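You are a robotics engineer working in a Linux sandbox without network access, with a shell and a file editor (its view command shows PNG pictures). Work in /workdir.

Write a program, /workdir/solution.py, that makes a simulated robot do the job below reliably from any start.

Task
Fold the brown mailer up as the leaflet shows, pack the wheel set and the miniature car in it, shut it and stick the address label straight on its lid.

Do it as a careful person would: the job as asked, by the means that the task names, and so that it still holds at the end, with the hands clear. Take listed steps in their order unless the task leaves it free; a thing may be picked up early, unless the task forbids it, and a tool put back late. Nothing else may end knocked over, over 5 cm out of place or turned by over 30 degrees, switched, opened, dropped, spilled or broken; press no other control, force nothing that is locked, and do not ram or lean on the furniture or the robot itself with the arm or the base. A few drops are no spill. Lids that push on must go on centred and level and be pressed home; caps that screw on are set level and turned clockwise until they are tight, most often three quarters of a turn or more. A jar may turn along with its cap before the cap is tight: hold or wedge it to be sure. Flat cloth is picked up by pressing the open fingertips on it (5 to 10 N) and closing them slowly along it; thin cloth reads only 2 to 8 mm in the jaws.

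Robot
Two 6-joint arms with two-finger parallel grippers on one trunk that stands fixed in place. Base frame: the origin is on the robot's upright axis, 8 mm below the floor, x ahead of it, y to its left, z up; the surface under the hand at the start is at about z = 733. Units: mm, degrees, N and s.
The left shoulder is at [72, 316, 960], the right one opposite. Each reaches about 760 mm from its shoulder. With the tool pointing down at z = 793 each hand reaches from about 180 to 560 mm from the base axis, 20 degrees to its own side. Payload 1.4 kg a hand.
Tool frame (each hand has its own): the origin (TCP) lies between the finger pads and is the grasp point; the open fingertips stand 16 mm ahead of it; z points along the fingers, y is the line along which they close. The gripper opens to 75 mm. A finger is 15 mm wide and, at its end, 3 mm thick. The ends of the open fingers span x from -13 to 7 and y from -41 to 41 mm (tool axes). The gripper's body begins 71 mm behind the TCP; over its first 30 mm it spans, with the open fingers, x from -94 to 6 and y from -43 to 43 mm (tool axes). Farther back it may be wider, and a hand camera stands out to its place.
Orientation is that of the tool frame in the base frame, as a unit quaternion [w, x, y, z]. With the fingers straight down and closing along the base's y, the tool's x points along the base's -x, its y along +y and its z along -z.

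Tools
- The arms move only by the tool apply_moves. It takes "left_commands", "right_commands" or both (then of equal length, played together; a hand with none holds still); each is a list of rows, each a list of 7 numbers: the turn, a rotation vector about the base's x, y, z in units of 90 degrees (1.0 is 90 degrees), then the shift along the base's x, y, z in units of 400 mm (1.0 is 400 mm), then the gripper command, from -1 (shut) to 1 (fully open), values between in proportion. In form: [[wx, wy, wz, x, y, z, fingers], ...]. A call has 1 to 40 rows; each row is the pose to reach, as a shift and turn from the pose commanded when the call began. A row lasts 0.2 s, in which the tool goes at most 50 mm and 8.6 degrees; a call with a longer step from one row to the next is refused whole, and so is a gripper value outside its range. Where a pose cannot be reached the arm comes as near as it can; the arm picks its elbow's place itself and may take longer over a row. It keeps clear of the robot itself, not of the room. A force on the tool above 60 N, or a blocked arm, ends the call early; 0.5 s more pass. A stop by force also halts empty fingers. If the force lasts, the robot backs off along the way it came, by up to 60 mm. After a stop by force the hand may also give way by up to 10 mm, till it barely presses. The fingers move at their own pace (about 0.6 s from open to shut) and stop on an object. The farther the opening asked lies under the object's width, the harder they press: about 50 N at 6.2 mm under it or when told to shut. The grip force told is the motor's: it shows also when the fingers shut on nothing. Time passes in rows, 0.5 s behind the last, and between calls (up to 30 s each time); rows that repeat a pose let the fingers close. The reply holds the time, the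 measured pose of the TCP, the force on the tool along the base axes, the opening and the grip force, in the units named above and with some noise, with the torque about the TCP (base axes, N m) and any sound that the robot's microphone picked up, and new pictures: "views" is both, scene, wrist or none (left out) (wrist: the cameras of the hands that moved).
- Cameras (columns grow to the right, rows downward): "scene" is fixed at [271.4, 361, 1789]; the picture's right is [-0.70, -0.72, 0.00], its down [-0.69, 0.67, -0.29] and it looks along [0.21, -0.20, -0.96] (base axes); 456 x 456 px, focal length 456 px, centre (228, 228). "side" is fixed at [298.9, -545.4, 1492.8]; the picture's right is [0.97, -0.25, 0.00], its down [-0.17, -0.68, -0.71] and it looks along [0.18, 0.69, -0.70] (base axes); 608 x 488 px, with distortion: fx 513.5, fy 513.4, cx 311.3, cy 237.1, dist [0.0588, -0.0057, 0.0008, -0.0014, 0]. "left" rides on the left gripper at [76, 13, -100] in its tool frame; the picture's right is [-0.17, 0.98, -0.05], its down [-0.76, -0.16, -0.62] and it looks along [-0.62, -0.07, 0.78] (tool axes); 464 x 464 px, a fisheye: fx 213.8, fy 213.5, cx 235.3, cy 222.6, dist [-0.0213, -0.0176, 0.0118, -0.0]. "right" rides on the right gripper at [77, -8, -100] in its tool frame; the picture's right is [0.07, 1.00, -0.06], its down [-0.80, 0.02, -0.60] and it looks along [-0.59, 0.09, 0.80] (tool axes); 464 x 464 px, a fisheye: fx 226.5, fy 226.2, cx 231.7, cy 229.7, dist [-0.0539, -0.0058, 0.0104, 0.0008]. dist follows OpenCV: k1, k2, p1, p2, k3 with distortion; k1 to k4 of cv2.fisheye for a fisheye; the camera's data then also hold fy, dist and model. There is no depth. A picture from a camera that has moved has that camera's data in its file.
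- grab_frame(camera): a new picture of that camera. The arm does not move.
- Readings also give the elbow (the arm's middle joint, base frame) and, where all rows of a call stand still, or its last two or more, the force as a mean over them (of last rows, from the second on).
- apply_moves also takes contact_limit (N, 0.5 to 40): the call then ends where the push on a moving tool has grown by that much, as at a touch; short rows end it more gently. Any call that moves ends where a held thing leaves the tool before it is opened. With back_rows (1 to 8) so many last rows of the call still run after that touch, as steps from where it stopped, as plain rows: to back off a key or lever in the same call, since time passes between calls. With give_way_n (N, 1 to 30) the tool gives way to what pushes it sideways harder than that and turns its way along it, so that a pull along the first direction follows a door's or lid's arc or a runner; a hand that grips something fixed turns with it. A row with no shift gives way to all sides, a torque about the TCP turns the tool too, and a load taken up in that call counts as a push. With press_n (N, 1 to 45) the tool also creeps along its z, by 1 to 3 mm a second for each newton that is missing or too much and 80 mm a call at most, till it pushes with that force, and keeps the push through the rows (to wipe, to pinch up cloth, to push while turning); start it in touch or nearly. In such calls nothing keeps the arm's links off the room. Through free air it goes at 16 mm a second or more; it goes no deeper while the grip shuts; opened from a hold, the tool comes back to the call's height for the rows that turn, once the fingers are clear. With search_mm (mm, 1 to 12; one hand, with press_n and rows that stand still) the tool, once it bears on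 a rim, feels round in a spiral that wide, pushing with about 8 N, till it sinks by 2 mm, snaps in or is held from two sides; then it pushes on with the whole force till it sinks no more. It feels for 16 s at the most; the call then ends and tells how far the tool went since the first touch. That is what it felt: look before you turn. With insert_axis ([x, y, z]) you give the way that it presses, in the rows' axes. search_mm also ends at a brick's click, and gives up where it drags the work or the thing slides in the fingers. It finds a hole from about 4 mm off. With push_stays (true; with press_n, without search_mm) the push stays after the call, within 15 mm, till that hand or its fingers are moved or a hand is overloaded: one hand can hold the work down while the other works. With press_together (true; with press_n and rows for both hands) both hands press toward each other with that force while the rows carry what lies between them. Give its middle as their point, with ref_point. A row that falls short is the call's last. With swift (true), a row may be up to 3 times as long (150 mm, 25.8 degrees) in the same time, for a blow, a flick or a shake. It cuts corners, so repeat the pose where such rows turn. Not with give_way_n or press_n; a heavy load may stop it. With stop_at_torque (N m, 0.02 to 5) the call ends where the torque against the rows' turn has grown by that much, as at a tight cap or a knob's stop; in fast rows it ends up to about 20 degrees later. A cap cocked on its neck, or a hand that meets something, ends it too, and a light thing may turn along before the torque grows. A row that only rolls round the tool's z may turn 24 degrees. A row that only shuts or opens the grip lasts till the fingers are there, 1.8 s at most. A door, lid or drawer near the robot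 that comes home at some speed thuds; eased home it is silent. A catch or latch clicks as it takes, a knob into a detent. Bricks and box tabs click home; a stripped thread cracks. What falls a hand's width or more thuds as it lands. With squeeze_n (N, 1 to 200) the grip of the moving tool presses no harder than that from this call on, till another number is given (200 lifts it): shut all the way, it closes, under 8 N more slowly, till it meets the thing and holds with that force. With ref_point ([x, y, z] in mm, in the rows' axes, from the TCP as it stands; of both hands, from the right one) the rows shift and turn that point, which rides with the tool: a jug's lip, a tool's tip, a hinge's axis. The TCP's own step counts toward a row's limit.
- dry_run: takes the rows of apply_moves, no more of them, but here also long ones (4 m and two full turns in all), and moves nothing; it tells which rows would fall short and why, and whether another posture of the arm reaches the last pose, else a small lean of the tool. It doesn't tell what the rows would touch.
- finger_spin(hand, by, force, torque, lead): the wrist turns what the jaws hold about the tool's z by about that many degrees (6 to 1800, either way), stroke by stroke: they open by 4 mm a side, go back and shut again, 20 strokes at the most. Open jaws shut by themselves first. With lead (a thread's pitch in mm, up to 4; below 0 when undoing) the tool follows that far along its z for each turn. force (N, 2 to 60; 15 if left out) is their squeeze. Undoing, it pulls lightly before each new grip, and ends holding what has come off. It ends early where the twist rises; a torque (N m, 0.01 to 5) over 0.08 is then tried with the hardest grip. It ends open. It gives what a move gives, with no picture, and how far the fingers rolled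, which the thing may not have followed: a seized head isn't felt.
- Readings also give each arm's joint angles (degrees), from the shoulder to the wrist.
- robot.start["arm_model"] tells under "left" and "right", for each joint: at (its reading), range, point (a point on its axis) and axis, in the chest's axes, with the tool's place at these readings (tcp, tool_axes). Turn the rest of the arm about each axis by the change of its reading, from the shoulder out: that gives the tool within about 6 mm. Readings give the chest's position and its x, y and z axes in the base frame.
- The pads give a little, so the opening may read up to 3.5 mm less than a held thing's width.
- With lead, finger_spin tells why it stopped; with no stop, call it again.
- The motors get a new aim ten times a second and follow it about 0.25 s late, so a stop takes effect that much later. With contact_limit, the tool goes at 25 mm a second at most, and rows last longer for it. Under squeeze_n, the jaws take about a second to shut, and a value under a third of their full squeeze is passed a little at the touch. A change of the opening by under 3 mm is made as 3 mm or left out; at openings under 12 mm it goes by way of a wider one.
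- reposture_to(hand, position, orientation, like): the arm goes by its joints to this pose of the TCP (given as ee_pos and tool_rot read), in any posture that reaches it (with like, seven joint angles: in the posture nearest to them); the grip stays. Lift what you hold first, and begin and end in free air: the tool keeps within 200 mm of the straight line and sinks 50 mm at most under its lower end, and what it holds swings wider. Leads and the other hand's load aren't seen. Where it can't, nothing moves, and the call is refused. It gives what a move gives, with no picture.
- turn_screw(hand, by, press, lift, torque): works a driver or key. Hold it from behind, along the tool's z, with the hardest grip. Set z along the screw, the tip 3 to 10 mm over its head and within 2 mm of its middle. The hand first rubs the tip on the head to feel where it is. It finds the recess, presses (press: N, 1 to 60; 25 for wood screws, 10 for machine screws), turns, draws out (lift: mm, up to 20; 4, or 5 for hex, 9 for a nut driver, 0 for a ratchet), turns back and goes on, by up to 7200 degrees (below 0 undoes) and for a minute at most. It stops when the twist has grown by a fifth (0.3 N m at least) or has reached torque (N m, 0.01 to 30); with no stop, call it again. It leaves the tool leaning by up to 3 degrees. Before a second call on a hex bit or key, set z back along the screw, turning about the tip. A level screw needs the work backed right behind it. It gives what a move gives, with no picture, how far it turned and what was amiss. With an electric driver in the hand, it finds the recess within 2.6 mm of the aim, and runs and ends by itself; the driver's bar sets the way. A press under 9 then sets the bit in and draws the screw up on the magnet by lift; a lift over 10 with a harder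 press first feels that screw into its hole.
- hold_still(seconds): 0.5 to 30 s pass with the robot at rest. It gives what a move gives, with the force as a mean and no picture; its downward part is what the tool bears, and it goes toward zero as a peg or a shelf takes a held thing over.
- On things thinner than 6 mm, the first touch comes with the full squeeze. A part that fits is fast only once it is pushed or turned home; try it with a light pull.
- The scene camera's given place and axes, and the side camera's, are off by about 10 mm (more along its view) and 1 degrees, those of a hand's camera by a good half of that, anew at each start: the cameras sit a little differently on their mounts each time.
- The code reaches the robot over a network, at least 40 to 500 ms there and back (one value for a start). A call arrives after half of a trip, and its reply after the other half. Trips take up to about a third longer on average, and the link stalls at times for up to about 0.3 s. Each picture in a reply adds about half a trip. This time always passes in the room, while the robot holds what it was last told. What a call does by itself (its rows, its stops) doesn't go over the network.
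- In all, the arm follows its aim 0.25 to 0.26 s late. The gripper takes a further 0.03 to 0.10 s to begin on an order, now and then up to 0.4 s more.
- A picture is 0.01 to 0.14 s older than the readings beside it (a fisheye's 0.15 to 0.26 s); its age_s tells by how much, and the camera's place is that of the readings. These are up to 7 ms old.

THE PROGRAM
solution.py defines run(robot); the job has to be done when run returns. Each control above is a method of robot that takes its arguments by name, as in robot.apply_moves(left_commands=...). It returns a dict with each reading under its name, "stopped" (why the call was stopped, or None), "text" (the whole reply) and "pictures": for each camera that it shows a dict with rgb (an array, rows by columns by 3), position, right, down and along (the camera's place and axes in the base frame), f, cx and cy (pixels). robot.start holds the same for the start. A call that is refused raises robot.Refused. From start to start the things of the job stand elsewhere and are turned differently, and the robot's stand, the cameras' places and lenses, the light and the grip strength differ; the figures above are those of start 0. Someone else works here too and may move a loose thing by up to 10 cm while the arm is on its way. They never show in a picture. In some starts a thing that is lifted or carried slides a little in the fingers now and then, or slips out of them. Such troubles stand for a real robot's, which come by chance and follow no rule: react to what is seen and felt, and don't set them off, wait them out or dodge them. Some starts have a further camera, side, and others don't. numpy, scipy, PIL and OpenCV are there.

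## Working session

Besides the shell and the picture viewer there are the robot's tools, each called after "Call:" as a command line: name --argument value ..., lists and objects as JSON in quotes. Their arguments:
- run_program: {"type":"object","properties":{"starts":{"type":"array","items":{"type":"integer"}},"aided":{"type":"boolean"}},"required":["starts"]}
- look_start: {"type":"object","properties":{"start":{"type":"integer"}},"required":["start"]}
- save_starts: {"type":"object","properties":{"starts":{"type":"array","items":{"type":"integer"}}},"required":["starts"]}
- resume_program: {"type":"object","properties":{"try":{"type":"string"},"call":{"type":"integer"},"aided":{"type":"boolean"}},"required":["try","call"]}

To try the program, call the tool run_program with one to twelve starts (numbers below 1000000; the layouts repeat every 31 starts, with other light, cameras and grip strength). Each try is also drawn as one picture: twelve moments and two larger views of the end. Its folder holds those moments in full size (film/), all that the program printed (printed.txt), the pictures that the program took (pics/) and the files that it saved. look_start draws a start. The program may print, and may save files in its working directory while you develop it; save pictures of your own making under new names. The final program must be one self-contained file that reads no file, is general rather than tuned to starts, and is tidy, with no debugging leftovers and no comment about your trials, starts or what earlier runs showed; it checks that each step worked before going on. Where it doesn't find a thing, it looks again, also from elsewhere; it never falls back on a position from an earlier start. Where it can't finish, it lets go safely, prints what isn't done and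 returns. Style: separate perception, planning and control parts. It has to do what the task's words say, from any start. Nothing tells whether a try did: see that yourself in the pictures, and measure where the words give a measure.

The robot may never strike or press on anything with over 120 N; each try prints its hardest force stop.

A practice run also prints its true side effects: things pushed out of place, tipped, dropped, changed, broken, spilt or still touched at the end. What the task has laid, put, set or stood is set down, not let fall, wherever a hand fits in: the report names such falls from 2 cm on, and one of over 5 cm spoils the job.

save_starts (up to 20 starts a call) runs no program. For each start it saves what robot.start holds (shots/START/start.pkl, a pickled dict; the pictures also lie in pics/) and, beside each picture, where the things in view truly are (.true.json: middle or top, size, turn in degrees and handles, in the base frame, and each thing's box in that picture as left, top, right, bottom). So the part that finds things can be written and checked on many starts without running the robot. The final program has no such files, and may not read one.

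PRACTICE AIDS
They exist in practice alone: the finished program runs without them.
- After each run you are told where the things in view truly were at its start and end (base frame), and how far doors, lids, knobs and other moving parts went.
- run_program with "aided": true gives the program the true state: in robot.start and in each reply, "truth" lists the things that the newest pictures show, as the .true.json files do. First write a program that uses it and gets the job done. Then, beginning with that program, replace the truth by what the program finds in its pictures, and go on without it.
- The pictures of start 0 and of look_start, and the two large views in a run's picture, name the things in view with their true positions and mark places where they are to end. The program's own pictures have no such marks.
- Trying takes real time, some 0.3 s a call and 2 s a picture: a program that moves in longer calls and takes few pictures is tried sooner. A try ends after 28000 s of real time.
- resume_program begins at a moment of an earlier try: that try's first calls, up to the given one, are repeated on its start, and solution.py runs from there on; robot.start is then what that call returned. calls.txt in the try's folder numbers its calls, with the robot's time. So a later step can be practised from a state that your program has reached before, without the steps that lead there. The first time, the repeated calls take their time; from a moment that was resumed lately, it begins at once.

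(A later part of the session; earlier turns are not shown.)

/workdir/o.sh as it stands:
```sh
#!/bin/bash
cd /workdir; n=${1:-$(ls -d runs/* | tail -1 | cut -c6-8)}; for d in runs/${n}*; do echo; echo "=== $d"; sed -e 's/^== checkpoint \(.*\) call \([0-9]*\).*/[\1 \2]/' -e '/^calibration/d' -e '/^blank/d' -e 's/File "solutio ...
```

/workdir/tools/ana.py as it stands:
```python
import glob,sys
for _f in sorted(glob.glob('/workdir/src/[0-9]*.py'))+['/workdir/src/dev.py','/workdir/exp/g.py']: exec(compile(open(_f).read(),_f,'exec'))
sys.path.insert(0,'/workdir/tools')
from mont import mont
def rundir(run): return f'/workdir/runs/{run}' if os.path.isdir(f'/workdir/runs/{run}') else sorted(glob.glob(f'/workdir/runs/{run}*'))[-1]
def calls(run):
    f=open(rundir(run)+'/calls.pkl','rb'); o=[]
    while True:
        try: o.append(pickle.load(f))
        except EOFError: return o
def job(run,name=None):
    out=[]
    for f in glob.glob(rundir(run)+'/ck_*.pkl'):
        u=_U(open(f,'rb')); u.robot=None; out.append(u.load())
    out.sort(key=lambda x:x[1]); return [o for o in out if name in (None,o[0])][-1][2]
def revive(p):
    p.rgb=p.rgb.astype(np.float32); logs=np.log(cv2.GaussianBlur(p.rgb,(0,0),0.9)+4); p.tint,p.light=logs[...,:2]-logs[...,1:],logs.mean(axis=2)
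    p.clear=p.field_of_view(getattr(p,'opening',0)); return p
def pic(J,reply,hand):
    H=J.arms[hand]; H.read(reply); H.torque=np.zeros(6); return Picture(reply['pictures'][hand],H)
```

Call:
run_program --starts '[91,92,66,69,78,83]' --aided true

```text
start 91: the program ran to its end; ended at 1299 s after 466 calls; force stops 0; side effects: none; picture: runs/107_start91/film.png
truly, at the start (base frame, mm): brown mailer middle [428.0, 20.0, 720.0], turned 118.0 degrees; wheel set middle [550.0, 220.0, 727.0], turned -86.0 degrees; brown mailer inside top [424.0, 18.0, 722.0], turned 118.0 degrees; miniature car middle [306.0, 269.0, 729.0], turned 83.0 degrees; address label middle [289.0, -434.0, 794.0], turned -103.0 degrees; brown mailer left lid wing middle [326.0, -147.0, 720.0], turned to 0.0 degrees (shut 90.0, open 0.0); brown mailer lid middle [279.0, -59.0, 720.0], turned to -0.0 degrees (shut 90.0, open 0.0); brown mailer back wall middle [353.0, -20.0, 720.0], turned to -0.0 degrees (shut 90.0, open 0.0); brown mailer left back ear middle [405.0, -115.0, 720.0], turned to 0.0 degrees (shut 90.0, open 0.0); brown mailer tuck flap middle [209.0, -96.0, 720.0], turned to -0.0 degrees (shut 90.0, open 0.0); brown mailer right lid wing middle [232.0, 29.0, 720.0], turned to 0.0 degrees (shut 90.0, open 0.0); brown mailer left outer wall middle [484.0, -86.0, 720.0], turned to -0.0 degrees (shut 90.0, open 0.0); brown mailer right back ear middle [303.0, 77.0, 720.0], turned to 0.0 degrees (shut 90.0, open 0.0); brown mailer left wall top middle [501.0, -116.0, 720.0], turned to 0.0 degrees (shut 90.0, open 0.0); brown mailer left inner wall middle [517.0, -147.0, 720.0], turned to 0.0 degrees (shut 90.0, open 0.0); brown mailer right wall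 top middle [355.0, 157.0, 720.0], turned to 0.0 degrees (shut 90.0, open 0.0)
truly, at the end (base frame, mm): brown mailer middle [395.0, 40.0, 720.0], turned -98.0 degrees; wheel set middle [390.0, 21.0, 730.0], turned -9.0 degrees; brown mailer inside top [399.0, 40.0, 722.0], turned -98.0 degrees; miniature car middle [399.0, 99.0, 732.0], turned 173.0 degrees; address label middle [394.0, 40.0, 782.0], turned -98.0 degrees; label feeder middle [331.0, -444.0, 756.0], turned -103.0 degrees; lemon jelly jar middle [290.0, -751.0, 751.0], turned -61.0 degrees; grape jelly jar middle [379.0, -755.0, 751.0], turned -112.0 degrees; peach jelly jar middle [472.0, -699.0, 751.0], turned -78.0 degrees; crate cover middle [52.0, 789.0, 797.0], its own corners [[-215.0, 495.0, 799.0], [284.0, 482.0, 797.0], [318.0, 1081.0, 797.0], [-182.0, 1094.0, 798.0]], 100% lying open; cherry jelly jar middle [286.0, -836.0, 751.0], turned -95.0 degrees; mint jelly jar middle [376.0, -840.0, 751.0], turned -44.0 degrees; jelly jar lid middle [469.0, -778.0, 725.0], turned -92.0 degrees
truly, parts that move: brown mailer left lid wing turns from 90 (shut) to 0 (open) degrees: 0 at the start, -8.1 to 164.2 on the way, 92 at the end; brown mailer lid turns from 90 (shut) to 0 (open) degrees: -0 at the start, -21.1 to 91.5 on the way, 91.4 at the end; brown mailer back wall turns from 90 (shut) to 0 (open) degrees: -0 at the start, -0.1 to 153 on the way, 91.1 at the end; brown mailer left back ear turns from 90 (shut) to 0 (open) degrees: 0 at the start, -51.7 to 170 on the way, 89.5 at the end; brown mailer tuck flap turns from 90 (shut) to 0 (open) degrees: -0 at the start, -55.1 to 113.9 on the way, 88.2 at the end; brown mailer right lid wing turns from 90 (shut) to 0 (open) degrees: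 0 at the start, -1.4 to 163 on the way, 95.3 at the end; brown mailer left outer wall turns from 90 (shut) to 0 (open) degrees: -0 at the start, -0.1 to 90.7 on the way, 89.6 at the end; brown mailer right back ear turns from 90 (shut) to 0 (open) degrees: 0 at the start, -51.7 to 171.9 on the way, 89.5 at the end

start 92: the program ran to its end; ended at 1147 s after 468 calls; force stops 0; side effects: none; picture: runs/107_start92/film.png
truly, at the start (base frame, mm): brown mailer middle [456.0, -43.0, 724.0], turned 44.0 degrees; wheel set middle [486.0, 219.0, 731.0], turned -127.0 degrees; brown mailer inside top [453.0, -40.0, 725.0], turned 44.0 degrees; miniature car middle [733.0, 166.0, 733.0], turned -135.0 degrees; address label middle [346.0, -408.0, 797.0], turned -92.0 degrees; brown mailer left inner wall middle [319.0, -173.0, 724.0], turned to 0.0 degrees (shut 90.0, open 0.0); brown mailer left wall top middle [344.0, -150.0, 724.0], turned to 0.0 degrees (shut 90.0, open 0.0); brown mailer left outer wall middle [369.0, -126.0, 724.0], turned to -0.0 degrees (shut 90.0, open 0.0); brown mailer left back ear middle [319.0, -57.0, 724.0], turned to 0.0 degrees (shut 90.0, open 0.0); brown mailer left front ear middle [435.0, -178.0, 724.0], turned to -0.0 degrees (shut 90.0, open 0.0); brown mailer left lid wing middle [267.0, 10.0, 724.0], turned to 0.0 degrees (shut 90.0, open 0.0); brown mailer back wall middle [397.0, 19.0, 724.0], turned to -0.0 degrees (shut 90.0, open 0.0); brown mailer front wall middle [514.0, -104.0, 724.0], turned to 0.0 degrees (shut 90.0, open 0.0); crate cover middle [262.0, 841.0, 801.0], its own corners [[-52.0, 598.0, 803.0], [437.0, 498.0, 801.0], [575.0, 1082.0, 801.0], [86.0, 1182.0, 801.0]], 100%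 lying open; brown mailer lid middle [339.0, 79.0, 724.0], turned to -0.0 degrees (shut 90.0, open 0.0); label feeder middle [389.0, -409.0, 760.0], turned -92.0 degrees
truly, at the end (base frame, mm): brown mailer middle [400.0, 87.0, 724.0], turned -88.0 degrees; wheel set middle [398.0, 63.0, 734.0], turned -177.0 degrees; brown mailer inside top [404.0, 87.0, 725.0], turned -88.0 degrees; miniature car middle [391.0, 122.0, 736.0], turned -178.0 degrees; address label middle [401.0, 87.0, 786.0], turned -88.0 degrees; label feeder middle [389.0, -409.0, 760.0], turned -92.0 degrees; lemon jelly jar middle [226.0, -717.0, 754.0], turned -71.0 degrees; peach jelly jar middle [386.0, -657.0, 754.0], turned -119.0 degrees; grape jelly jar middle [314.0, -736.0, 754.0], turned -122.0 degrees; cherry jelly jar middle [208.0, -800.0, 754.0], turned -105.0 degrees; crate cover middle [262.0, 841.0, 801.0], its own corners [[-52.0, 598.0, 803.0], [437.0, 498.0, 801.0], [575.0, 1082.0, 801.0], [86.0, 1182.0, 801.0]], 100% lying open; mint jelly jar middle [296.0, -819.0, 754.0], turned -54.0 degrees; jelly jar lid middle [398.0, -775.0, 728.0], turned -102.0 degrees; brown mailer left wall top middle [397.0, 172.0, 787.0], turned to 89.2 degrees (shut 90.0, open 0.0); brown mailer left front ear middle [367.0, 170.0, 754.0], turned to 89.5 degrees (shut 90.0, open 0.0); brown mailer left outer wall middle [397.0, 175.0, 755.0], turned to 89.6 degrees (shut 90.0, open 0.0)
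truly, parts that move: brown mailer left inner wall turns from 90 (shut) to 0 (open) degrees: 0 at the start, 0 to 126 on the way, 90.2 at the end; brown mailer left wall top turns from 90 (shut) to 0 (open) degrees: 0 at the start, 0 to 91.1 on the way, 89.2 at the end; brown mailer left outer wall turns from 90 (shut) to 0 (open) degrees: -0 at the start, -0.1 to 90.6 on the way, 89.6 at the end; brown mailer left back ear turns from 90 (shut) to 0 (open) degrees: 0 at the start, -63.4 to 171 on the way, 89.5 at the end; brown mailer left front ear turns from 90 (shut) to 0 (open) degrees: -0 at the start, -74 to 172 on the way, 89.5 at the end; brown mailer left lid wing turns from 90 (shut) to 0 (open) degrees: 0 at the start, -4.4 to 161.4 on the way, 93.8 at the end; brown mailer back wall turns from 90 (shut) to 0 (open) degrees: -0 at the start, -0 to 156.4 on the way, 91.1 at the end; brown mailer front wall turns from 90 (shut) to 0 (open) degrees: 0 at the start, 0 to 159.7 on the way, 89.3 at the end

start 66: the program ran to its end; ended at 1511 s after 551 calls; force stops 0; side effects: none; picture: runs/107_start66/film.png
truly, at the start (base frame, mm): brown mailer middle [443.0, -83.0, 720.0], turned 84.0 degrees; wheel set middle [380.0, 141.0, 727.0], turned -25.0 degrees; brown mailer inside top [439.0, -83.0, 722.0], turned 84.0 degrees; miniature car middle [541.0, 326.0, 728.0], turned 157.0 degrees; address label middle [382.0, -356.0, 794.0], turned -125.0 degrees; brown mailer left lid wing middle [264.0, -165.0, 720.0], turned to 0.0 degrees (shut 90.0, open 0.0); brown mailer left back ear middle [348.0, -182.0, 720.0], turned to 0.0 degrees (shut 90.0, open 0.0); brown mailer lid middle [275.0, -65.0, 720.0], turned to -0.0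 degrees (shut 90.0, open 0.0); brown mailer back wall middle [358.0, -74.0, 720.0], turned to -0.0 degrees (shut 90.0, open 0.0); brown mailer left outer wall middle [430.0, -203.0, 720.0], turned to -0.0 degrees (shut 90.0, open 0.0); brown mailer tuck flap middle [196.0, -56.0, 720.0], turned to -0.0 degrees (shut 90.0, open 0.0); brown mailer right lid wing middle [286.0, 35.0, 720.0], turned to 0.0 degrees (shut 90.0, open 0.0); brown mailer left wall top middle [426.0, -237.0, 720.0], turned to 0.0 degrees (shut 90.0, open 0.0); brown mailer left inner wall middle [422.0, -271.0, 720.0], turned to 0.0 degrees (shut 90.0, open 0.0); brown mailer right back ear middle [372.0, 34.0, 720.0], turned to 0.0 degrees (shut 90.0, open 0.0); brown mailer left front ear middle [514.0, -200.0, 720.0], turned to -0.0 degrees (shut 90.0, open 0.0)
truly, at the end (base frame, mm): brown mailer middle [422.0, 92.0, 720.0], turned -91.0 degrees; wheel set middle [419.0, 71.0, 730.0], turned -2.0 degrees; miniature car middle [411.0, 130.0, 731.0], turned 179.0 degrees; address label middle [382.0, -356.0, 794.0], turned -125.0 degrees; brown mailer right lid wing middle [417.0, 17.0, 792.0], turned to 93.8 degrees (shut 90.0, open 0.0); brown mailer left lid wing middle [419.0, 167.0, 792.0], turned to 94.6 degrees (shut 90.0, open 0.0); brown mailer right wall top middle [421.0, 7.0, 783.0], turned to 89.4 degrees (shut 90.0, open 0.0); brown mailer left wall top middle [423.0, 177.0, 783.0], turned to 89.5 degrees (shut 90.0, open 0.0); brown mailer right outer wall middle [421.0, 4.0, 752.0], turned to 89.6 degrees (shut 90.0, open 0.0); brown mailer left outer wall middle [423.0, 181.0, 752.0], turned to 89.6 degrees (shut 90.0, open 0.0); brown mailer right inner wall middle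 [421.0, 11.0, 752.0], turned to 89.9 degrees (shut 90.0, open 0.0); brown mailer left inner wall middle [423.0, 173.0, 752.0], turned to 89.9 degrees (shut 90.0, open 0.0); brown mailer right back ear middle [450.0, 7.0, 750.0], turned to 90.0 degrees (shut 90.0, open 0.0); brown mailer left back ear middle [453.0, 177.0, 750.0], turned to 89.5 degrees (shut 90.0, open 0.0); brown mailer right front ear middle [392.0, 8.0, 750.0], turned to 90.0 degrees (shut 90.0, open 0.0); brown mailer left front ear middle [394.0, 178.0, 750.0], turned to 89.5 degrees (shut 90.0, open 0.0)
truly, parts that move: brown mailer left lid wing turns from 90 (shut) to 0 (open) degrees: 0 at the start, -7.1 to 162.6 on the way, 94.6 at the end; brown mailer left back ear turns from 90 (shut) to 0 (open) degrees: 0 at the start, -49.8 to 169.3 on the way, 89.5 at the end; brown mailer lid turns from 90 (shut) to 0 (open) degrees: -0 at the start, -31.7 to 87.2 on the way, 55.6 at the end; brown mailer back wall turns from 90 (shut) to 0 (open) degrees: -0 at the start, -0 to 152.5 on the way, 91.2 at the end; brown mailer left outer wall turns from 90 (shut) to 0 (open) degrees: -0 at the start, -0.1 to 90.7 on the way, 89.6 at the end; brown mailer tuck flap turns from 90 (shut) to 0 (open) degrees: -0 at the start, -56.1 to 116.3 on the way, 55.7 at the end; brown mailer right lid wing turns from 90 (shut) to 0 (open) degrees: 0 at the start, -1.4 to 161.1 on the way, 93.8 at the end; brown mailer left wall top turns from 90 (shut) to 0 (open) degrees: 0 at the start, -0.6 to 92.1 on the way, 89.5 at the end

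start 69: the program ran to its end; ended at 1210 s after 453 calls; force stops 0; side effects: none; picture: runs/107_start69/film.png
truly, at the start (base frame, mm): brown mailer middle [486.0, 136.0, 719.0], turned -70.0 degrees; wheel set middle [420.0, 431.0, 726.0], turned -83.0 degrees; brown mailer inside top [489.0, 138.0, 721.0], turned -70.0 degrees; miniature car middle [621.0, 386.0, 729.0], turned -155.0 degrees; address label middle [699.0, -38.0, 793.0], turned -77.0 degrees; brown mailer right front ear middle [444.0, 6.0, 719.0], turned to -0.0 degrees (shut 90.0, open 0.0); brown mailer front wall middle [406.0, 107.0, 719.0], turned to 0.0 degrees (shut 90.0, open 0.0); brown mailer left front ear middle [370.0, 210.0, 719.0], turned to -0.0 degrees (shut 90.0, open 0.0); brown mailer left inner wall middle [421.0, 314.0, 719.0], turned to 0.0 degrees (shut 90.0, open 0.0); brown mailer left wall top middle [433.0, 282.0, 719.0], turned to 0.0 degrees (shut 90.0, open 0.0); brown mailer right outer wall middle [527.0, 24.0, 719.0], turned to -0.0 degrees (shut 90.0, open 0.0); brown mailer right wall top middle [539.0, -9.0, 719.0], turned to 0.0 degrees (shut 90.0, open 0.0); brown mailer left outer wall middle [445.0, 249.0, 719.0], turned to -0.0 degrees (shut 90.0, open 0.0); brown mailer right inner wall middle [550.0, -41.0, 719.0], turned to 0.0 degrees (shut 90.0, open 0.0); brown mailer left back ear middle [527.0, 267.0, 719.0], turned to 0.0 degrees (shut 90.0, open 0.0); brown mailer right back ear middle [601.0, 63.0, 719.0], turned to 0.0 degrees (shut 90.0, open 0.0)
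truly, at the end (base frame, mm): brown mailer middle [375.0, 47.0, 719.0], turned -91.0 degrees; wheel set middle [380.0, 23.0, 729.0], turned -2.0 degrees; brown mailer inside top [379.0, 47.0, 721.0], turned -91.0 degrees; miniature car middle [372.0, 107.0, 732.0], turned -179.0 degrees; address label middle [371.0, 48.0, 782.0], turned -91.0 degrees; cherry jelly jar middle [582.0, -601.0, 750.0], turned -81.0 degrees; brown mailer left wall top middle [376.0, 132.0, 782.0], turned to 89.5 degrees (shut 90.0, open 0.0)
truly, parts that move: brown mailer right front ear turns from 90 (shut) to 0 (open) degrees: -0 at the start, -71.9 to 172 on the way, 89.5 at the end; brown mailer front wall turns from 90 (shut) to 0 (open) degrees: 0 at the start, 0 to 159.2 on the way, 89.3 at the end; brown mailer left front ear turns from 90 (shut) to 0 (open) degrees: -0 at the start, -71.9 to 171.9 on the way, 89.5 at the end; brown mailer left inner wall turns from 90 (shut) to 0 (open) degrees: 0 at the start, -0.5 to 111.5 on the way, 89.9 at the end; brown mailer left wall top turns from 90 (shut) to 0 (open) degrees: 0 at the start, -3.7 to 91.8 on the way, 89.5 at the end; brown mailer right outer wall turns from 90 (shut) to 0 (open) degrees: -0 at the start, -0.2 to 90.7 on the way, 89.6 at the end; brown mailer right wall top turns from 90 (shut) to 0 (open) degrees: 0 at the start, -2.6 to 98.2 on the way, 88.2 at the end; brown mailer left outer wall turns from 90 (shut) to 0 (open) degrees: -0 at the start, -0.2 to 90.6 on the way, 89.6 at the end

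start 78: the program ran to its end; ended at 1306 s after 524 calls; force stops 0; side effects: none; picture: runs/107_start78/film.png
truly, at the start (base frame, mm): brown mailer middle [341.0, -96.0, 727.0], turned -107.0 degrees; wheel set middle [421.0, 283.0, 734.0], turned -32.0 degrees; brown mailer inside top [345.0, -97.0, 728.0], turned -107.0 degrees; miniature car middle [472.0, 126.0, 736.0], turned -130.0 degrees; address label middle [402.0, -372.0, 800.0], turned -72.0 degrees; brown mailer right outer wall middle [306.0, -211.0, 727.0], turned to -0.0 degrees (shut 90.0, open 0.0); brown mailer right back ear middle [390.0, -224.0, 727.0], turned to 0.0 degrees (shut 90.0, open 0.0); brown mailer back wall middle [422.0, -120.0, 727.0], turned to -0.0 degrees (shut 90.0, open 0.0); brown mailer right wall top middle [296.0, -244.0, 727.0], turned to 0.0 degrees (shut 90.0, open 0.0); brown mailer right inner wall middle [286.0, -277.0, 727.0], turned to 0.0 degrees (shut 90.0, open 0.0); brown mailer right front ear middle [230.0, -176.0, 727.0], turned to -0.0 degrees (shut 90.0, open 0.0); brown mailer right lid wing middle [473.0, -240.0, 727.0], turned to 0.0 degrees (shut 90.0, open 0.0); brown mailer front wall middle [260.0, -71.0, 727.0], turned to 0.0 degrees (shut 90.0, open 0.0); brown mailer lid middle [502.0, -144.0, 727.0], turned to -0.0 degrees (shut 90.0, open 0.0); label feeder middle [443.0, -358.0, 763.0], turned -72.0 degrees; brown mailer left back ear middle [452.0, -16.0, 727.0], turned to 0.0 degrees (shut 90.0, open 0.0)
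truly, at the end (base frame, mm): brown mailer middle [436.0, 158.0, 727.0], turned -80.0 degrees; wheel set middle [442.0, 135.0, 737.0], turned 9.0 degrees; brown mailer inside top [440.0, 158.0, 728.0], turned -80.0 degrees; miniature car middle [424.0, 192.0, 739.0], turned -171.0 degrees; address label middle [436.0, 155.0, 789.0], turned -81.0 degrees; grape jelly jar middle [335.0, -711.0, 757.0], turned -138.0 degrees; label feeder middle [443.0, -358.0, 763.0], turned -72.0 degrees; lemon jelly jar middle [257.0, -758.0, 757.0], turned -24.0 degrees; brown mailer left wall top middle [422.0, 242.0, 790.0], turned to 89.1 degrees (shut 90.0, open 0.0); cherry jelly jar middle [209.0, -797.0, 757.0], turned -104.0 degrees; brown mailer left front ear middle [392.0, 236.0, 757.0], turned to 89.5 degrees (shut 90.0, open 0.0); crate cover middle [213.0, 845.0, 804.0], its own corners [[-93.0, 592.0, 806.0], [399.0, 507.0, 804.0], [519.0, 1095.0, 804.0], [27.0, 1180.0, 804.0]], 100% lying open; brown mailer left outer wall middle [421.0, 245.0, 758.0], turned to 89.6 degrees (shut 90.0, open 0.0); brown mailer left inner wall middle [422.0, 238.0, 759.0], turned to 90.3 degrees (shut 90.0, open 0.0); peach jelly jar middle [468.0, -716.0, 757.0], turned -127.0 degrees; mint jelly jar middle [297.0, -814.0, 757.0], turned -53.0 degrees
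truly, parts that move: brown mailer right outer wall turns from 90 (shut) to 0 (open) degrees: -0 at the start, -0.1 to 90.6 on the way, 89.6 at the end; brown mailer right back ear turns from 90 (shut) to 0 (open) degrees: 0 at the start, -50.3 to 170.6 on the way, 89.8 at the end; brown mailer back wall turns from 90 (shut) to 0 (open) degrees: -0 at the start, -0 to 152.7 on the way, 91.1 at the end; brown mailer right wall top turns from 90 (shut) to 0 (open) degrees: 0 at the start, 0 to 91.2 on the way, 90 at the end; brown mailer right inner wall turns from 90 (shut) to 0 (open) degrees: 0 at the start, -0.4 to 124 on the way, 89.3 at the end; brown mailer right front ear turns from 90 (shut) to 0 (open) degrees: -0 at the start, -76.1 to 165.1 on the way, 89.5 at the end; brown mailer right lid wing turns from 90 (shut) to 0 (open) degrees: 0 at the start, -1.4 to 161 on the way, 93 at the end; brown mailer front wall turns from 90 (shut) to 0 (open) degrees: 0 at the start, 0 to 160.4 on the way, 89.3 at the end

start 83: the program ran to its end; ended at 1254 s after 507 calls; force stops 0; side effects: none; picture: runs/107_start83/film.png
truly, at the start (base frame, mm): brown mailer middle [554.0, 22.0, 735.0], turned 130.0 degrees; wheel set middle [403.0, 402.0, 742.0], turned 26.0 degrees; brown mailer inside top [551.0, 20.0, 737.0], turned 130.0 degrees; miniature car middle [516.0, 338.0, 744.0], turned -58.0 degrees; address label middle [417.0, -280.0, 809.0], turned -103.0 degrees; lemon jelly jar middle [360.0, -637.0, 766.0], turned -58.0 degrees; grape jelly jar middle [450.0, -636.0, 766.0], turned -109.0 degrees; label feeder middle [459.0, -289.0, 771.0], turned -103.0 degrees; cherry jelly jar middle [361.0, -722.0, 766.0], turned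 -92.0 degrees; mint jelly jar middle [451.0, -721.0, 766.0], turned -41.0 degrees; peach jelly jar middle [606.0, -570.0, 766.0], turned -59.0 degrees; jelly jar lid middle [540.0, -655.0, 740.0], turned -89.0 degrees; jelly jar lid middle [541.0, -730.0, 740.0], turned -89.0 degrees; brown mailer tuck flap middle [364.0, -138.0, 735.0], turned to -0.0 degrees (shut 90.0, open 0.0); brown mailer left lid wing middle [489.0, -163.0, 735.0], turned to 0.0 degrees (shut 90.0, open 0.0); brown mailer lid middle [425.0, -87.0, 735.0], turned to -0.0 degrees (shut 90.0, open 0.0)
truly, at the end (base frame, mm): brown mailer middle [406.0, 91.0, 735.0], turned -89.0 degrees; wheel set middle [406.0, 68.0, 745.0], turned -1.0 degrees; brown mailer inside top [410.0, 91.0, 737.0], turned -89.0 degrees; miniature car middle [400.0, 127.0, 747.0], turned -1.0 degrees; address label middle [406.0, 93.0, 798.0], turned -89.0 degrees; lemon jelly jar middle [360.0, -637.0, 766.0], turned -58.0 degrees; cherry jelly jar middle [361.0, -722.0, 766.0], turned -92.0 degrees; grape jelly jar middle [450.0, -636.0, 766.0], turned -109.0 degrees; label feeder middle [459.0, -289.0, 771.0], turned -103.0 degrees; mint jelly jar middle [451.0, -721.0, 766.0], turned -41.0 degrees; brown mailer left wall top middle [405.0, 176.0, 799.0], turned to 90.3 degrees (shut 90.0, open 0.0); brown mailer left front ear middle [375.0, 176.0, 766.0], turned to 89.8 degrees (shut 90.0, open 0.0); brown mailer left outer wall middle [405.0, 180.0, 767.0], turned to 89.6 degrees (shut 90.0, open 0.0); brown mailer left inner wall middle [405.0, 172.0, 768.0], turned to 89.0 degrees (shut 90.0, open 0.0); brown mailer left lid wing middle [407.0, 166.0, 773.0], turned to 94.7 degrees (shut 90.0, open 0.0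); jelly jar lid middle [540.0, -655.0, 740.0], turned -89.0 degrees
truly, parts that move: brown mailer tuck flap turns from 90 (shut) to 0 (open) degrees: -0 at the start, -55.9 to 116.4 on the way, 88.1 at the end; brown mailer left lid wing turns from 90 (shut) to 0 (open) degrees: 0 at the start, -5.9 to 162.6 on the way, 94.7 at the end; brown mailer lid turns from 90 (shut) to 0 (open) degrees: -0 at the start, -23.5 to 91.5 on the way, 91.4 at the end; brown mailer right lid wing turns from 90 (shut) to 0 (open) degrees: 0 at the start, -1.4 to 163.6 on the way, 95 at the end; brown mailer right back ear turns from 90 (shut) to 0 (open) degrees: 0 at the start, -51.9 to 171.9 on the way, 89.5 at the end; brown mailer back wall turns from 90 (shut) to 0 (open) degrees: -0 at the start, -0.1 to 153.1 on the way, 91.1 at the end; brown mailer right outer wall turns from 90 (shut) to 0 (open) degrees: -0 at the start, -0.1 to 90.5 on the way, 89.6 at the end; brown mailer left back ear turns from 90 (shut) to 0 (open) degrees: 0 at the start, -51.9 to 169.5 on the way, 89.6 at the end
```

```bash
cd /workdir && ./o.sh 107 | grep -v 'l\[-15 '
```

```text
=== runs/107_start66
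table [231.9 449.2 720.6] 0 452.0 feeder [407.9 -380.8] -126 stations 420,40,10:1 450,60,-90:1 450,60,-90:0 450,0,-90:0 410,100,-90:2
[survey 20]
 #34 wheel [608. 400.] 11 [76. 45.] err [-9.3 2.4] 0
[slide_blank 80]
 #108 fit 0.83 [2 1 0] F=12(17)
[prise_edges 108][back_wall 142][front_wall 163][left_ears 211]
#233 heard: click, click
[left_wall 239][right_ears 273]
#287 heard: click, click
 #289 r[76 30 20] e[4 -12 -12] F[-1 1 -28] w28 
[right_wall 293][pack 338][crease_lid 391]
 #400 l[-90 -100 102] e[0 0 -2] F[-2 -1 1] w40 moved[-92 -28 -2] t0
do | shut | tries | <run_path>.Failure: the lid does not stay shut

=== runs/107_start69
table [222.9 577.8 719.4] 12 488.0 feeder [745.4 -25.7] -78 stations 430,40,10:1 440,0,-90:0 440,0,-90:0 440,0,-90:0 410,100,-90:2
[survey 20][slide_blank 66]
 #77 l[0 245 10] e[-3 11 4] F[0 0 -8] w74 flap=10
[prise_edges 94][back_wall 128][front_wall 149]
 #174 l[-185 0 12] e[-11 2 4] F[-1 -1 -8] w74 lI=9 lT=-4
[left_ears 197]
#211 heard: click, click
 #213 l[-76 30 20] e[-4 -11 -8] F[1 1 -30] w28 
[left_wall 217][right_ears 251]
#257 heard: click, click
[right_wall 263][pack 299]
 #312 l[-35 85 149] e[3 -5 10] F[0 3 -3] w2 B=85 lW=-9 lid=-20 flap=113
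[crease_lid 352]
#370 stopped in row 6 (left hand): the held thing left the tool
 #375 r[119 -25 100] e[-5 3 -17] F[8 -3 8] w12 moved[42 -1 0] t4
[shut 384]
label r [9.7 -6. 1.5] 0.79
label r [-3.4 -1.5 0.4] 0.71
label l [0.7 -7.2 0.4] 0.77
[stick_label 402]
label l [-0.8 -2.6 0. ] 1.00
[smooth_label 446]
=== runs/107_start78
table [298.1 432. 730.2] -7 480.0 feeder [434. -358.3] -72 stations 420,40,10:1 450,80,-90:2 450,80,-90:1 430,0,-90:0 430,160,-80:6
[survey 20]
 #54 fit 0.45 [-1 1 0]
 #63 fit 0.25 [2 -16 5]
[slide_blank 96][prise_edges 124][back_wall 158]
#169 right hand out of reach (row 1: meet the other arm; short by 7.0 mm and 0.0 degrees)
Backing off: right hand out of reach, approached as far as the arm can: row 1 (row 1: the arm would meet the other arm; short by 25.0
#172 left hand out of reach (row 1: meet the other arm; short by 41.0 mm and 6.0 degrees)
#178 left hand out of reach (row 4: meet the other arm; short by 8.0 mm and 0.0 degrees)
#190 left hand out of reach (row 9: meet the robot's body; short by 11.0 mm and 2.0 degrees)
[front_wall 207][left_ears 256]
#269 heard: click, click
[left_wall 275][right_ears 309]
#323 heard: click, click
[right_wall 329][pack 374][crease_lid 427]
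[shut 455]
label r [1.5 1.9 0.4] 0.71
label r [0.4 -0.4 0. ] 0.75
label l [-1.9 -8.4 0.3] 0.73
[stick_label 473]
label l [3.4 -0.5 -0.7] 1.00
[smooth_label 517]
=== runs/107_start83
table [226.8 500. 736.1] 2 484.0 feeder [463.7 -286.8] -102 stations 410,60,10:2 420,20,-90:1 380,140,-80:4 470,20,-90:1 400,100,-90:3
[survey 20]
 #34 wheel [589. 432.] 15 [81. 48.] err [-5.3 6.8] 2
[slide_blank 75]
 #86 l[0 245 10] e[-2 10 4] F[-1 -1 -8] w74 flap=12
 #99 r[-45 -79 11] e[-3 23 -7] F[1 -4 -26] w0 moved[0 -9 0] t0
 #116 fit 0.74 [3 2 1] F=8(13)
 #129 fit 0.74 [3 3 1] F=23(27)
[prise_edges 129][back_wall 163][front_wall 184][left_ears 232]
#245 heard: click, click
[left_wall 251][right_ears 294]
#302 heard: click, click
[right_wall 308][pack 353][crease_lid 406]
#424 stopped in row 6 (left hand): the held thing left the tool
[shut 438]
label r [-0.3 -0.8 2.6] 0.98
label r [-1.5 0.8 0.8] 0.85
label l [2.6 -7.1 -0.1] 0.88
[stick_label 456]
label l [-1.5 1.1 0.4] 1.00
[smooth_label 500]
=== runs/107_start91
table [208.1 397.5 722.2] -1 480.0 feeder [329.6 -436.3] -99 stations 420,40,10:1 440,0,-90:0 440,0,-90:0 440,0,-90:0 410,100,-90:3
[survey 20][slide_blank 81]
 #92 l[0 245 10] e[-11 11 3] F[0 -1 -9] w73 flap=10
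[prise_edges 109][back_wall 143][front_wall 165]
 #190 l[-185 0 12] e[-10 0 2] F[0 0 -6] w74 lI=8
[left_ears 213]
#226 heard: click, click
[left_wall 232][right_ears 266]
#274 heard: click, click
[right_wall 280][pack 316][crease_lid 369]
 #378 l[-90 -100 102] e[0 -1 -1] F[-2 -2 2] w40 moved[-96 -25 -1] t0
 #391 r[119 -25 100] e[-10 4 -11] F[8 -2 10] w12 moved[36 3 0] t6
[shut 397]
label r [0.4 1.9 -0.4] 0.77
label r [-0.1 0.4 0.8] 0.88
 #412 fit 0.87 [-1 4 0]
label l [-1.5 -10.5 -0.1] 0.83
[stick_label 415]
 #459 fit 0.97 [-1 4 0]
label l [0.7 0.4 0. ] 1.00
[smooth_label 459]
=== runs/107_start92
table [372.5 432.5 722.9] -12 456.0 feeder [400.9 -403. ] -87 stations 420,40,10:1 450,20,-90:0 450,20,-90:0 450,20,-90:1 410,100,-90:3
[survey 20][slide_blank 84][prise_edges 112][back_wall 146][front_wall 167][left_ears 215]
#228 heard: click, click
[left_wall 234][right_ears 268]
#276 heard: click, click
[right_wall 282][pack 318]
 #331 l[-35 85 149] e[3 -4 11] F[1 3 -2] w2 lW=-4 B=85 lid=-18 flap=112 moved[3 9 -2] t0
[crease_lid 371]
[shut 399]
label r [-1.2 -0.3 -4.5] 0.73
label r [-0.1 1.1 0.4] 0.81
label l [2. -11.6 -0.4] 0.71
[stick_label 417]
label l [-0.4 1.5 -0.4] 1.00
[smooth_label 461]
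```

```bash
cd /workdir && sed -n '/^def crease_flap/,$p' src/52_folds.py
```

```text
def crease_flap(lid, flap):
    """Leaves the lid upright. The flap is bent no more than needed, since its spring holds the lid shut."""
    bend = np.linspace((lid + flap, lid), (86, -38), 9)
    return [Move(LEFT, [on_flap(lid + flap, lid, 50, out=100)], FAST), Move(LEFT, [on_flap(lid + flap, lid, 50)], BRISK),
            Move(LEFT, [on_flap(lid + flap, lid)], rest=3), Move(LEFT, [on_flap(*angles) for angles in bend], BRISK, rest=DWELL),
            Move(LEFT, [on_flap(80, lid) for lid in (-20, -5, 8)], BRISK), Move(LEFT, [on_flap(78, -2), on_flap(78, -2, 50)], rest=2),
            Move(LEFT, [on_flap(78, -2, 50, out=110)], BRISK), Move(LEFT, [on_flap(5, 0, OPEN, out=130)], FAST)]


def raise_lid(start, flap):
    """Shut fingers lead the half open lid back by the edge of its flap."""
    def at(lid, ahead=0.0, up=0.0):
        edge = flap_hinge(lid) + (FLAP_EDGE - FLAP_HINGE) * vec(0, -sin(lid + flap), cos(lid + flap))
        return Step(pointing(edge + (-15, 3 - ahead, up - 24), X, (-10, -15)), 0)

    return [Move(LEFT, [at(start, 30, 70)], FAST), Move(LEFT, [at(start, 30)], BRISK),
            Move(LEFT, [at(lid) for lid in np.linspace(start, -30, 8)], rest=DWELL), Move(LEFT, [at(5, 30), at(5, 30, 50)])]


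def crease_wing(hand):
    """One finger sweeps the wing round to the lid, at first well ahead since the box gives way; then the other backs the lid."""
    end = END[hand]

    def at(angle, push=1.0, out=0.0, radius=41):
        u, v = WING_HINGE + radius * cos(angle) + 4 * sin(angle) + out, HALF_DEPTH - radius * sin(angle) + 4 * cos(angle)
        span = OPEN if angle < 90 else min(OPEN, np.interp(angle, [90, 110], [75, 56]) - v)
        force = push * (spring(110, angle, radius) + np.interp(angle, [0, 15, 60, 105], [0, 5, 5, 0]))
        return Step(pointing((end * u, v + span / 2, 123 + 0.6 * out), (-end, 0), (55 * end, 0)), span,
                    (-end * force * sin(angle), -force * max(cos(angle), 0), 0))

    return [Move(hand, [at(-20, out=60)], FAST), Move(hand, [at(-20)], BRISK), Move(hand, [at(angle) for angle in range(0, 91, 15)]),
            Move(hand, [at(angle) for angle in (*range(100, 161, 10), 165)], rest=DWELL),
            Move(hand, [at(angle, 0) for angle in range(150, 89, -15)]), Move(hand, [at(90, 0, out=90)], BRISK)]


def on_lid(lid):
    """A point on the outside of the lid, and its normal."""
    normal = vec(0, cos(lid), sin(lid))
    return flap_hinge(lid) + 45 * vec(0, sin(lid), -cos(lid)) + CARD / 2 * normal - 15 * X, normal


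def tuck_flap_in(start, flap_at_rest):
    """Astride the flap's crease the left hand lowers the lid, bending the flap only briefly as far as it takes to pass the front wall."""
    def astride(lid, flap, radius, slack=0.0, down=2.8, up=0.0):
        (behind, normal), along = on_lid(lid), vec(0, -sin(lid + flap), cos(lid + flap))
        on_the_flap = flap_hinge(lid) + radius * along - CARD / 2 * np.cross(X, along) - 15 * X
        leaning = turn(max(-12, bearing((behind - on_the_flap)[1:])) * X)
        span = min(OPEN, (behind - on_the_flap) @ normal / (leaning[:, 1] @ normal) + slack)
        return Step(Pose(on_the_flap + leaning[:, 1] * span / 2 + up * Z, leaning @ OVER_LID), span,
                    down * np.cross(normal, X) - np.interp(lid, [12, 22, 64], [0, 2.4, 4]) * normal)

    above, touching = (astride(start, np.clip(flap_at_rest, 50, 75), 42, 20, 0, up) for up in (30, 0))
    return [Move(LEFT, [Step(pointing((-170, -20, 230), X, (-30, 0)), OPEN), above], FAST),
            Move(LEFT, [touching, astride(start + 3, 85, 42, 18, 1.5), astride(8, 100, 42, 10, 2.3), astride(22, 104, 42, 0, 2.5)]),
            Move(LEFT, [astride(*place) for place in ((33, 114, 42), (48, 117, 41), (64, 114, 37), (74, 106, 31, 3, 2))], BRISK)]


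def over_lid(lid, lean, force, span=OPEN):
    (point, normal), leaning = on_lid(lid), turn(lean * X)
    return Step(Pose(point - leaning[:, 1] * span / 2, leaning @ OVER_LID), span, -force * normal)


def press_lid():
    return [Move(LEFT, [over_lid(78, 14, 5.5, 58), over_lid(80, 3, 6.5)], rest=2),
            Move(LEFT, [over_lid(85, 5, 7), over_lid(90, 10, 8)], CREEP, rest=3), Move(LEFT, [over_lid(90, 10, 20)], rest=DWELL)]


def leave_lid():
    return [Move(LEFT, [over_lid(90, 10, 0), over_lid(80, 10, 0)], CREEP), Move(LEFT, [over_lid(80, 10, 0).pose.shifted(80 * Z)], BRISK)]


HOLD_FOR_LID = hold_down(RIGHT, (10, -20), NEAR_END, (0, -52), 35)
HOLD_FOR_BACK_WALL = hold_down(RIGHT, (-10, -46), NEAR_END, (0, -54), 25, height=12)
HOLD_FOR_FRONT_WALL = [Move(LEFT, [pointing((-50, v, w), NEAR_END, (-10, 0)) for v, w in ((130, 270), (-15, 265), (-15, 100))], FAST),
                       *hold_down(LEFT, (-50, 14), NEAR_END, (-12, -2), 45, height=50)]
HOLD_FOR_EARS = hold_down(RIGHT, (150, -15), NEAR_SIDE, (0, -22), 28, grip=40, height=80)
HOLD_FOR_ROLLING = hold_down(RIGHT, (45, -15), NEAR_SIDE, (20, -24), 20, height=80)
HOLD_BY_RIGHT_RIM = hold_down(RIGHT, (84, -25), NEAR_SIDE, (45, -5), 18, level=HEIGHT - CARD)
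LEAVE_RIGHT_RIM = [Move(RIGHT, [Step(HOLD_BY_RIGHT_RIM[-1].steps[0].pose.shifted(shift), grip, -force * Z)
                                for shift, grip, force in (((3, 0, 0), 0, 3), ((8, 0, 6), 12, 0), ((35, 0, 35), 12, 0))])]
HOLD_BY_LEFT_WALL = grip_end_wall(LEFT)
HOLD_BY_FRONT_WALL = {hand: grip_front_wall(hand) for hand in HANDS}
GRIP_FOR_TURNING = grip_front_wall(LEFT, u=30, w=32, lean=14, force=1)
```

```bash
cd /workdir && cat tools/tc.py; python tools/tc.py 107_start66 400 470 | cut -c1-170
```

```text
exec(open('/workdir/tools/ana.py').read())
C=calls(sys.argv[1]); a,b=map(int,sys.argv[2:4]); J=job(os.environ.get("JOB",sys.argv[1])); off=int(os.environ.get('OFF',0)); last=''
for n in range(a,b+1):
    name,kw,r=C[n-off]
    if 'left_ee_pos' not in r: continue
    T,ang=truth_of(r); box=J.W@true_box(r) if 'brown mailer' in T else box; s=''
    for h in HANDS:
        H=J.arms[h]; H.read(r); H.torque*=0
        if h+'_commands' in kw or os.environ.get('BOTH'): s+=' %s%s F%s w%.0f'%(h[0].upper() if h+'_commands' in kw else h[0],(box.inverse()@H.tip.p).round().astype(int),(-box.R.T@H.force).round().astype(int),H.width)
    t=truth_line(r).split(); print(n,s,*[x for x in t if x not in last]); last=t
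400  L[ -93 -105  101] F[-2 -1  1] w40 box [421, 94, 720] -91 t0 B=90 F=91 lid=-1 flap=67 lbe=90 lfe=90 lO=90 lT=90 lI=89 lW=95 rfe=90
401  L[-102  -64  207] F[0 1 0] w0 R[ 90 -61 211] F[-1  1  1] w0 rO=90 rT=90 rW=94
402  L[-231  -41  150] F[-1  2  1] w0 rI=89
403  R[233 -38 151] F[ 1 -1  0] w0 lbe=90 lI=89
404  R[ 88 -25 107] F[ 0  1 -1] w0 B=90 F=91 lid=-1 flap=67 rbe=90
405  R[ 86 -27  75] F[-1  0 -1] w0
406  R[ 87 -31  61] F[ -1   0 -20] w0
407  L[-12  48 210] F[2 2 1] w60
408  L[-15   5 135] F[-1 -5 -5] w50 [420, lid=18 flap=105 lT=90
409  L[-14 -26  87] F[  7   7 -20] w54 lid=57 flap=104
410  L[-17 -43  67] F[ 0  0 -3] w75 lid=85 flap=64
411  L[-15 -42  61] F[  1   1 -10] w75 lid=86 flap=53
412  L[-18 -46  56] F[  2   3 -21] w75 lid=87 flap=41
413  R[121 -28  99] F[ 1 -1  0] w12 flap=39 lfe=90 lI=89
414  R[121 -28  99] F[ 1 -1  0] w12
415  R[122 -27 129] F[0 2 1] w12 B=91 lO=90
416  L[-14 -39  70] F[2 0 0] w75 lid=79 flap=54
417  L[-13 -41 149] F[0 0 1] w75 [421, lid=54 flap=59 rbe=90 rfe=90 rO=90 rI=89
418  L[-94 -69 212] F[0 0 1] w0 R[ 96 -68 213] F[0 0 1] w0 lfe=90 lO=90 lI=89
419  L[-153    4  185] F[-1  2  1] w0 R[150   9 185] F[-1  2  0] w0 lbe=90 rbe=90 rI=89
420  L[-231  -42  150] F[ 1 -2  1] w0 lid=54 flap=59 rfe=90
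421  R[229 -45 149] F[ 0 -1  0] w0 lbe=90 lO=90 lI=89
422  R[ 84 -28 107] F[-1 -2  0] w0 B=91 F=91 lid=54 flap=59 rbe=90
423  R[ 84 -29  76] F[-1  0 -1] w0
424  R[ 87 -32  60] F[  0   0 -19] w0
425  L[ -16 -114  150] F[ 0 -2 -1] w0 rT=89 rI=91
426  L[ -14 -114   79] F[ 1  0 -2] w0 lfe=90
427  L[-15  79 180] F[ 0  3 -2] w0 B=88 lid=-29 flap=61
428  L[-15  79 180] F[ 0  2 -2] w0
429  L[-15 -34 219] F[0 1 2] w0 B=89 lid=-5 flap=63
430  R[119 -27 100] F[ 1 -1 -1] w12 [420, 93,
431  R[119 -27 100] F[ 0 -1  1] w12
432  R[119 -26 131] F[0 1 1] w12 lT=90
433  L[-97 -72 233] F[-1  0  0] w0 R[ 95 -68 234] F[ 0 -1  0] w0 lfe=90 lO=90
434  L[-153    2  205] F[-1  2  1] w0 R[152   6 205] F[0 3 0] w0 lbe=90 lI=89
435  L[-229  -41  149] F[ 0 -3  1] w0 lfe=90 rbe=90
436  R[228 -40 151] F[ 0 -2 -1] w0 lbe=90 lI=89 rfe=90
437  R[ 83 -25 108] F[-1  1 -1] w0 B=89 F=91 lid=-5 flap=63 rbe=90
438  R[ 83 -26  76] F[ 1 -1 -1] w0
439  R[ 85 -30  61] F[ -2  -1 -20] w0
440  L[-14  56 215] F[0 4 2] w59
441  L[-15  -4 128] F[-1 -3 -3] w51 lid=31 flap=95 lT=90
442  L[-18 -35  65] F[ 0  2 -7] w53 lid=81 flap=78
443  L[-19 -46  68] F[-1  1 -2] w75 lid=85 flap=61
444  L[-17 -45  62] F[  2   2 -12] w75 lid=86 flap=52
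445  L[-20 -50  55] F[  1   4 -22] w75 lid=87 flap=39
446  R[119 -26  98] F[ 1 -3  2] w12 flap=37 lfe=90 lI=89
447  R[120 -25  97] F[ 1 -2  0] w12
448  R[121 -25 128] F[ 0 -1  1] w12 B=91 lbe=90 lO=90
449  L[-15 -43  69] F[1 1 0] w75 lid=82 flap=54 rW=94
450  L[-15 -43 150] F[ 1 -1  0] w75 lid=54 flap=58 rbe=90 rfe=90 rO=90 rI=91
451  L[-97 -69 213] F[ 0 -1  0] w0 R[ 96 -69 213] F[ 1 -1  1] w0 lfe=90 lO=90
452  L[-151    4  186] F[-1  2  0] w0 R[154   8 188] F[0 3 0] w0 lbe=90 lI=89 rbe=90
453  L[-230  -46  150] F[ 0 -2 -1] w0 lid=54 flap=58 rfe=90
454  R[228 -42 150] F[ 0 -2  0] w0 lO=90 lI=89
455  R[ 82 -28 107] F[-1  4  0] w0 B=91 F=91 lid=54 flap=58
456  R[ 82 -29  75] F[-1  3 -1] w0
457  R[ 84 -33  61] F[ -2   0 -20] w0 rT=90 rI=90
458  L[ -14 -113  150] F[1 1 0] w0
459  L[ -13 -115   80] F[0 1 0] w0 lfe=90
460  L[-14  78 180] F[0 2 0] w0 B=89 lid=-30 flap=61
461  L[-14  78 180] F[0 1 0] w0
462  L[-13 -33 221] F[-1  0  0] w0 lid=-5 flap=66
463  R[119 -28 100] F[ 1 -2  0] w12 [421, rT=89
464  R[119 -28  99] F[ 1 -2  0] w12
465  R[120 -26 129] F[0 1 0] w12
466  L[-97 -71 234] F[-1 -1  1] w0 R[ 99 -71 232] F[0 0 1] w0 lfe=90 lO=90 lT=90
467  L[-150    0  205] F[-1  2  1] w0 R[153   8 208] F[0 1 0] w0 lbe=90 lI=89
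468  L[-229  -41  150] F[0 0 0] w0 rbe=90 rI=90
469  R[229 -40 149] F[ 1 -3 -1] w0 lI=89 rfe=90
470  R[ 83 -28 105] F[-1  2  0] w0 B=89 F=91 lid=-5 flap=66
```

```bash
cd /workdir && for s in "69 368 378" "78 437 449" "83 422 432" "91 385 395" "92 383 393"; do set -- $s; echo == $1; python tools/tc.py 107_start$1 $2 $3 | sed -E 's/ (l|r)(be|fe|O|T|I)=[0-9]+//g' | grep ' L' | cut -c1-110; done; python tools/tc.py 107_start66 470 551 | sed -E 's/ (l|r)(be|fe|O|T|I)=[0-9]+//g' | grep -E 'w(4|5)[0-9]'| cut -c1-110; diff <(sed -n '/^def tuck_flap_in/,/^def leave_lid/p' src_096/52_folds.py) <(sed -n '/^def tuck_flap_in/,/^def leave_lid/p' src/52_folds.py)
```

```text
== 69
368  L[-15  41 209] F[1 4 2] w60 box [403, 101, 719] -91 t0 B=90 F=91 flap=65 lW=94 rW=95
369  L[-14   5 132] F[ 0 -3 -2] w50 lid=19 flap=110
370  L[-14 -14  97] F[-1  1 -1] w46 [405, 100, lid=51 flap=120
371  L[-17 -24  74] F[ 0  1 -5] w52 R[ 83 -30  61] F[ -2   2 -21] w0 -90 F=90 lid=70 flap=108
372  L[-23 -37  65] F[ 0 -1 -4] w75 [398, 104, -86 F=89 lid=89 flap=91
373  L[-23 -38  57] F[  4   2 -13] w74 lid=92 flap=88
374  L[-28 -45  50] F[  3   3 -25] w74
== 78
437  L[-107  -42  207] F[0 1 0] w0 R[ 85 -75 207] F[-2  1  0] w0 box [438, 157, 727] -81 t0 flap=67 lW=94 rW=9
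438  L[-229  -41  149] F[ 0 -2  0] w0
443  L[-14  45 211] F[0 5 0] w61
444  L[-14   4 132] F[ 2  1 -4] w52 [437, 158, -80 lid=19 flap=104
445  L[-15 -26  75] F[  4   2 -12] w52 lid=70 flap=105
446  L[-19 -39  67] F[ 0 -1 -2] w75 [436, F=89 lid=84 flap=95
447  L[-19 -41  55] F[ 0 -1 -7] w75 lid=91 flap=88
448  L[-22 -44  51] F[  1   1 -17] w75
== 83
422  L[-14  43 211] F[1 6 2] w61 box [404, 96, 735] -91 t0 B=90 F=91 flap=67 lW=95 rW=95
423  L[-14   3 134] F[-1 -2 -3] w50 lid=20 flap=106
424  L[-13 -25  90] F[ 0  1 -2] w47 [405, 97, 736] F=90 lid=61 flap=107
425  L[-14 -29  76] F[  5   3 -16] w53 R[ 86 -29  62] F[ -4   1 -23] w0 [406, 735] F=91 lid=70 flap=105
426  L[-20 -51  63] F[ 0 -1 -2] w75 [404, 98, -90 F=89 lid=91 flap=88
427  L[-19 -50  57] F[  3   2 -13] w75 lid=92
428  L[-22 -56  51] F[  3   3 -23] w75
== 91
385  L[-12  44 211] F[1 7 2] w60 box [420, 90, 720] -92 t0 B=90 F=91 flap=66 lW=96 rW=95
386  L[-14   4 132] F[ 0 -6 -3] w51 lid=20 flap=108
387  L[-14 -27  74] F[  3   2 -12] w53 lid=69 flap=105
388  L[-25 -54  63] F[ 0  0 -2] w75 [419, -91 F=89 lid=91 flap=89
389  L[-23 -54  56] F[  3   3 -13] w74 lid=92 flap=88
390  L[-26 -57  52] F[  2   3 -23] w75
394  L[-64 -35  46] F[-1 -2  0] w75 [409, 32, 746] -94 t15 lW=92
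395  L[-61 -29 149] F[0 1 2] w75 [396, 40, 720] -98 t0 lid=92
== 92
387  L[-11  45 211] F[2 5 1] w60
388  L[-14   5 133] F[ 1 -2 -5] w49 [403, 95, lid=19 flap=108
389  L[-12 -29  77] F[ 1  1 -7] w52 [411, 91, -95 F=90 lid=69 flap=105
390  L[-19 -44  64] F[-1  0 -2] w75 [400, 97, -88 F=89 lid=90 flap=90
391  L[-18 -43  57] F[  2   1 -11] w75 lid=92 flap=88
392  L[-22 -45  54] F[  2   4 -22] w75
474  L[-13  -6 128] F[ 1  2 -2] w51 lid=32 flap=93
475  L[-15 -35  66] F[ 0  0 -5] w53 lid=80 flap=80
506  L[-14  58 215] F[1 5 1] w59 lW=95
507  L[-16  -6 126] F[-1 -1 -3] w51 lid=34 flap=94
508  L[-17 -35  64] F[ 0  2 -6] w53 lid=81 flap=78
539  L[-16  56 218] F[ 0 -3  0] w57
540  L[-16  -8 127] F[-1  1 -1] w51 lid=35 flap=91
541  L[-18 -36  65] F[ 1  0 -7] w52 lid=82 flap=78
2,3c2,3
<     """Astride the flap's crease the left hand bends the flap down; then it lowers the lid till the flap is behind the front wall."""
<     def astride(lid, flap, radius, slack=0.0, down=3.0, up=0.0):
---
>     """Astride the flap's crease the left hand lowers the lid, bending the flap only briefly as far as it takes to pass the front wall."""
>     def astride(lid, flap, radius, slack=0.0, down=2.8, up=0.0):
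9c9
<                     down * np.cross(normal, X) - (not slack) * np.interp(lid, [20, 64], [2.4, 3.4]) * normal)
---
>                     down * np.cross(normal, X) - np.interp(lid, [12, 22, 64], [0, 2.4, 4]) * normal)
13,14c13,14
<             Move(LEFT, [touching, astride(start + 3, 85, 42, 18, 1.5), astride(8, 105, 42, 12, 2.5), astride(12, 120, 42, 6)]),
<             Move(LEFT, [astride(*place) for place in ((20, 120, 42), (35, 120, 42), (50, 120, 40), (64, 118, 36), (74, 110, 30, 0, 2))])]
---
>             Move(LEFT, [touching, astride(start + 3, 85, 42, 18, 1.5), astride(8, 100, 42, 10, 2.3), astride(22, 104, 42, 0, 2.5)]),
>             Move(LEFT, [astride(*place) for place in ((33, 114, 42), (48, 117, 41), (64, 114, 37), (74, 106, 31, 3, 2))], BRISK)]
23,24c23,24
<     return [Move(LEFT, [over_lid(78, 14, 4, 54), over_lid(80, 3, 4.5)], rest=2),
<             Move(LEFT, [over_lid(85, 5, 5), over_lid(90, 10, 6)], CREEP, rest=3), Move(LEFT, [over_lid(90, 10, 20)], rest=10)]
---
>     return [Move(LEFT, [over_lid(78, 14, 5.5, 58), over_lid(80, 3, 6.5)], rest=2),
>             Move(LEFT, [over_lid(85, 5, 7), over_lid(90, 10, 8)], CREEP, rest=3), Move(LEFT, [over_lid(90, 10, 20)], rest=DWELL)]
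```

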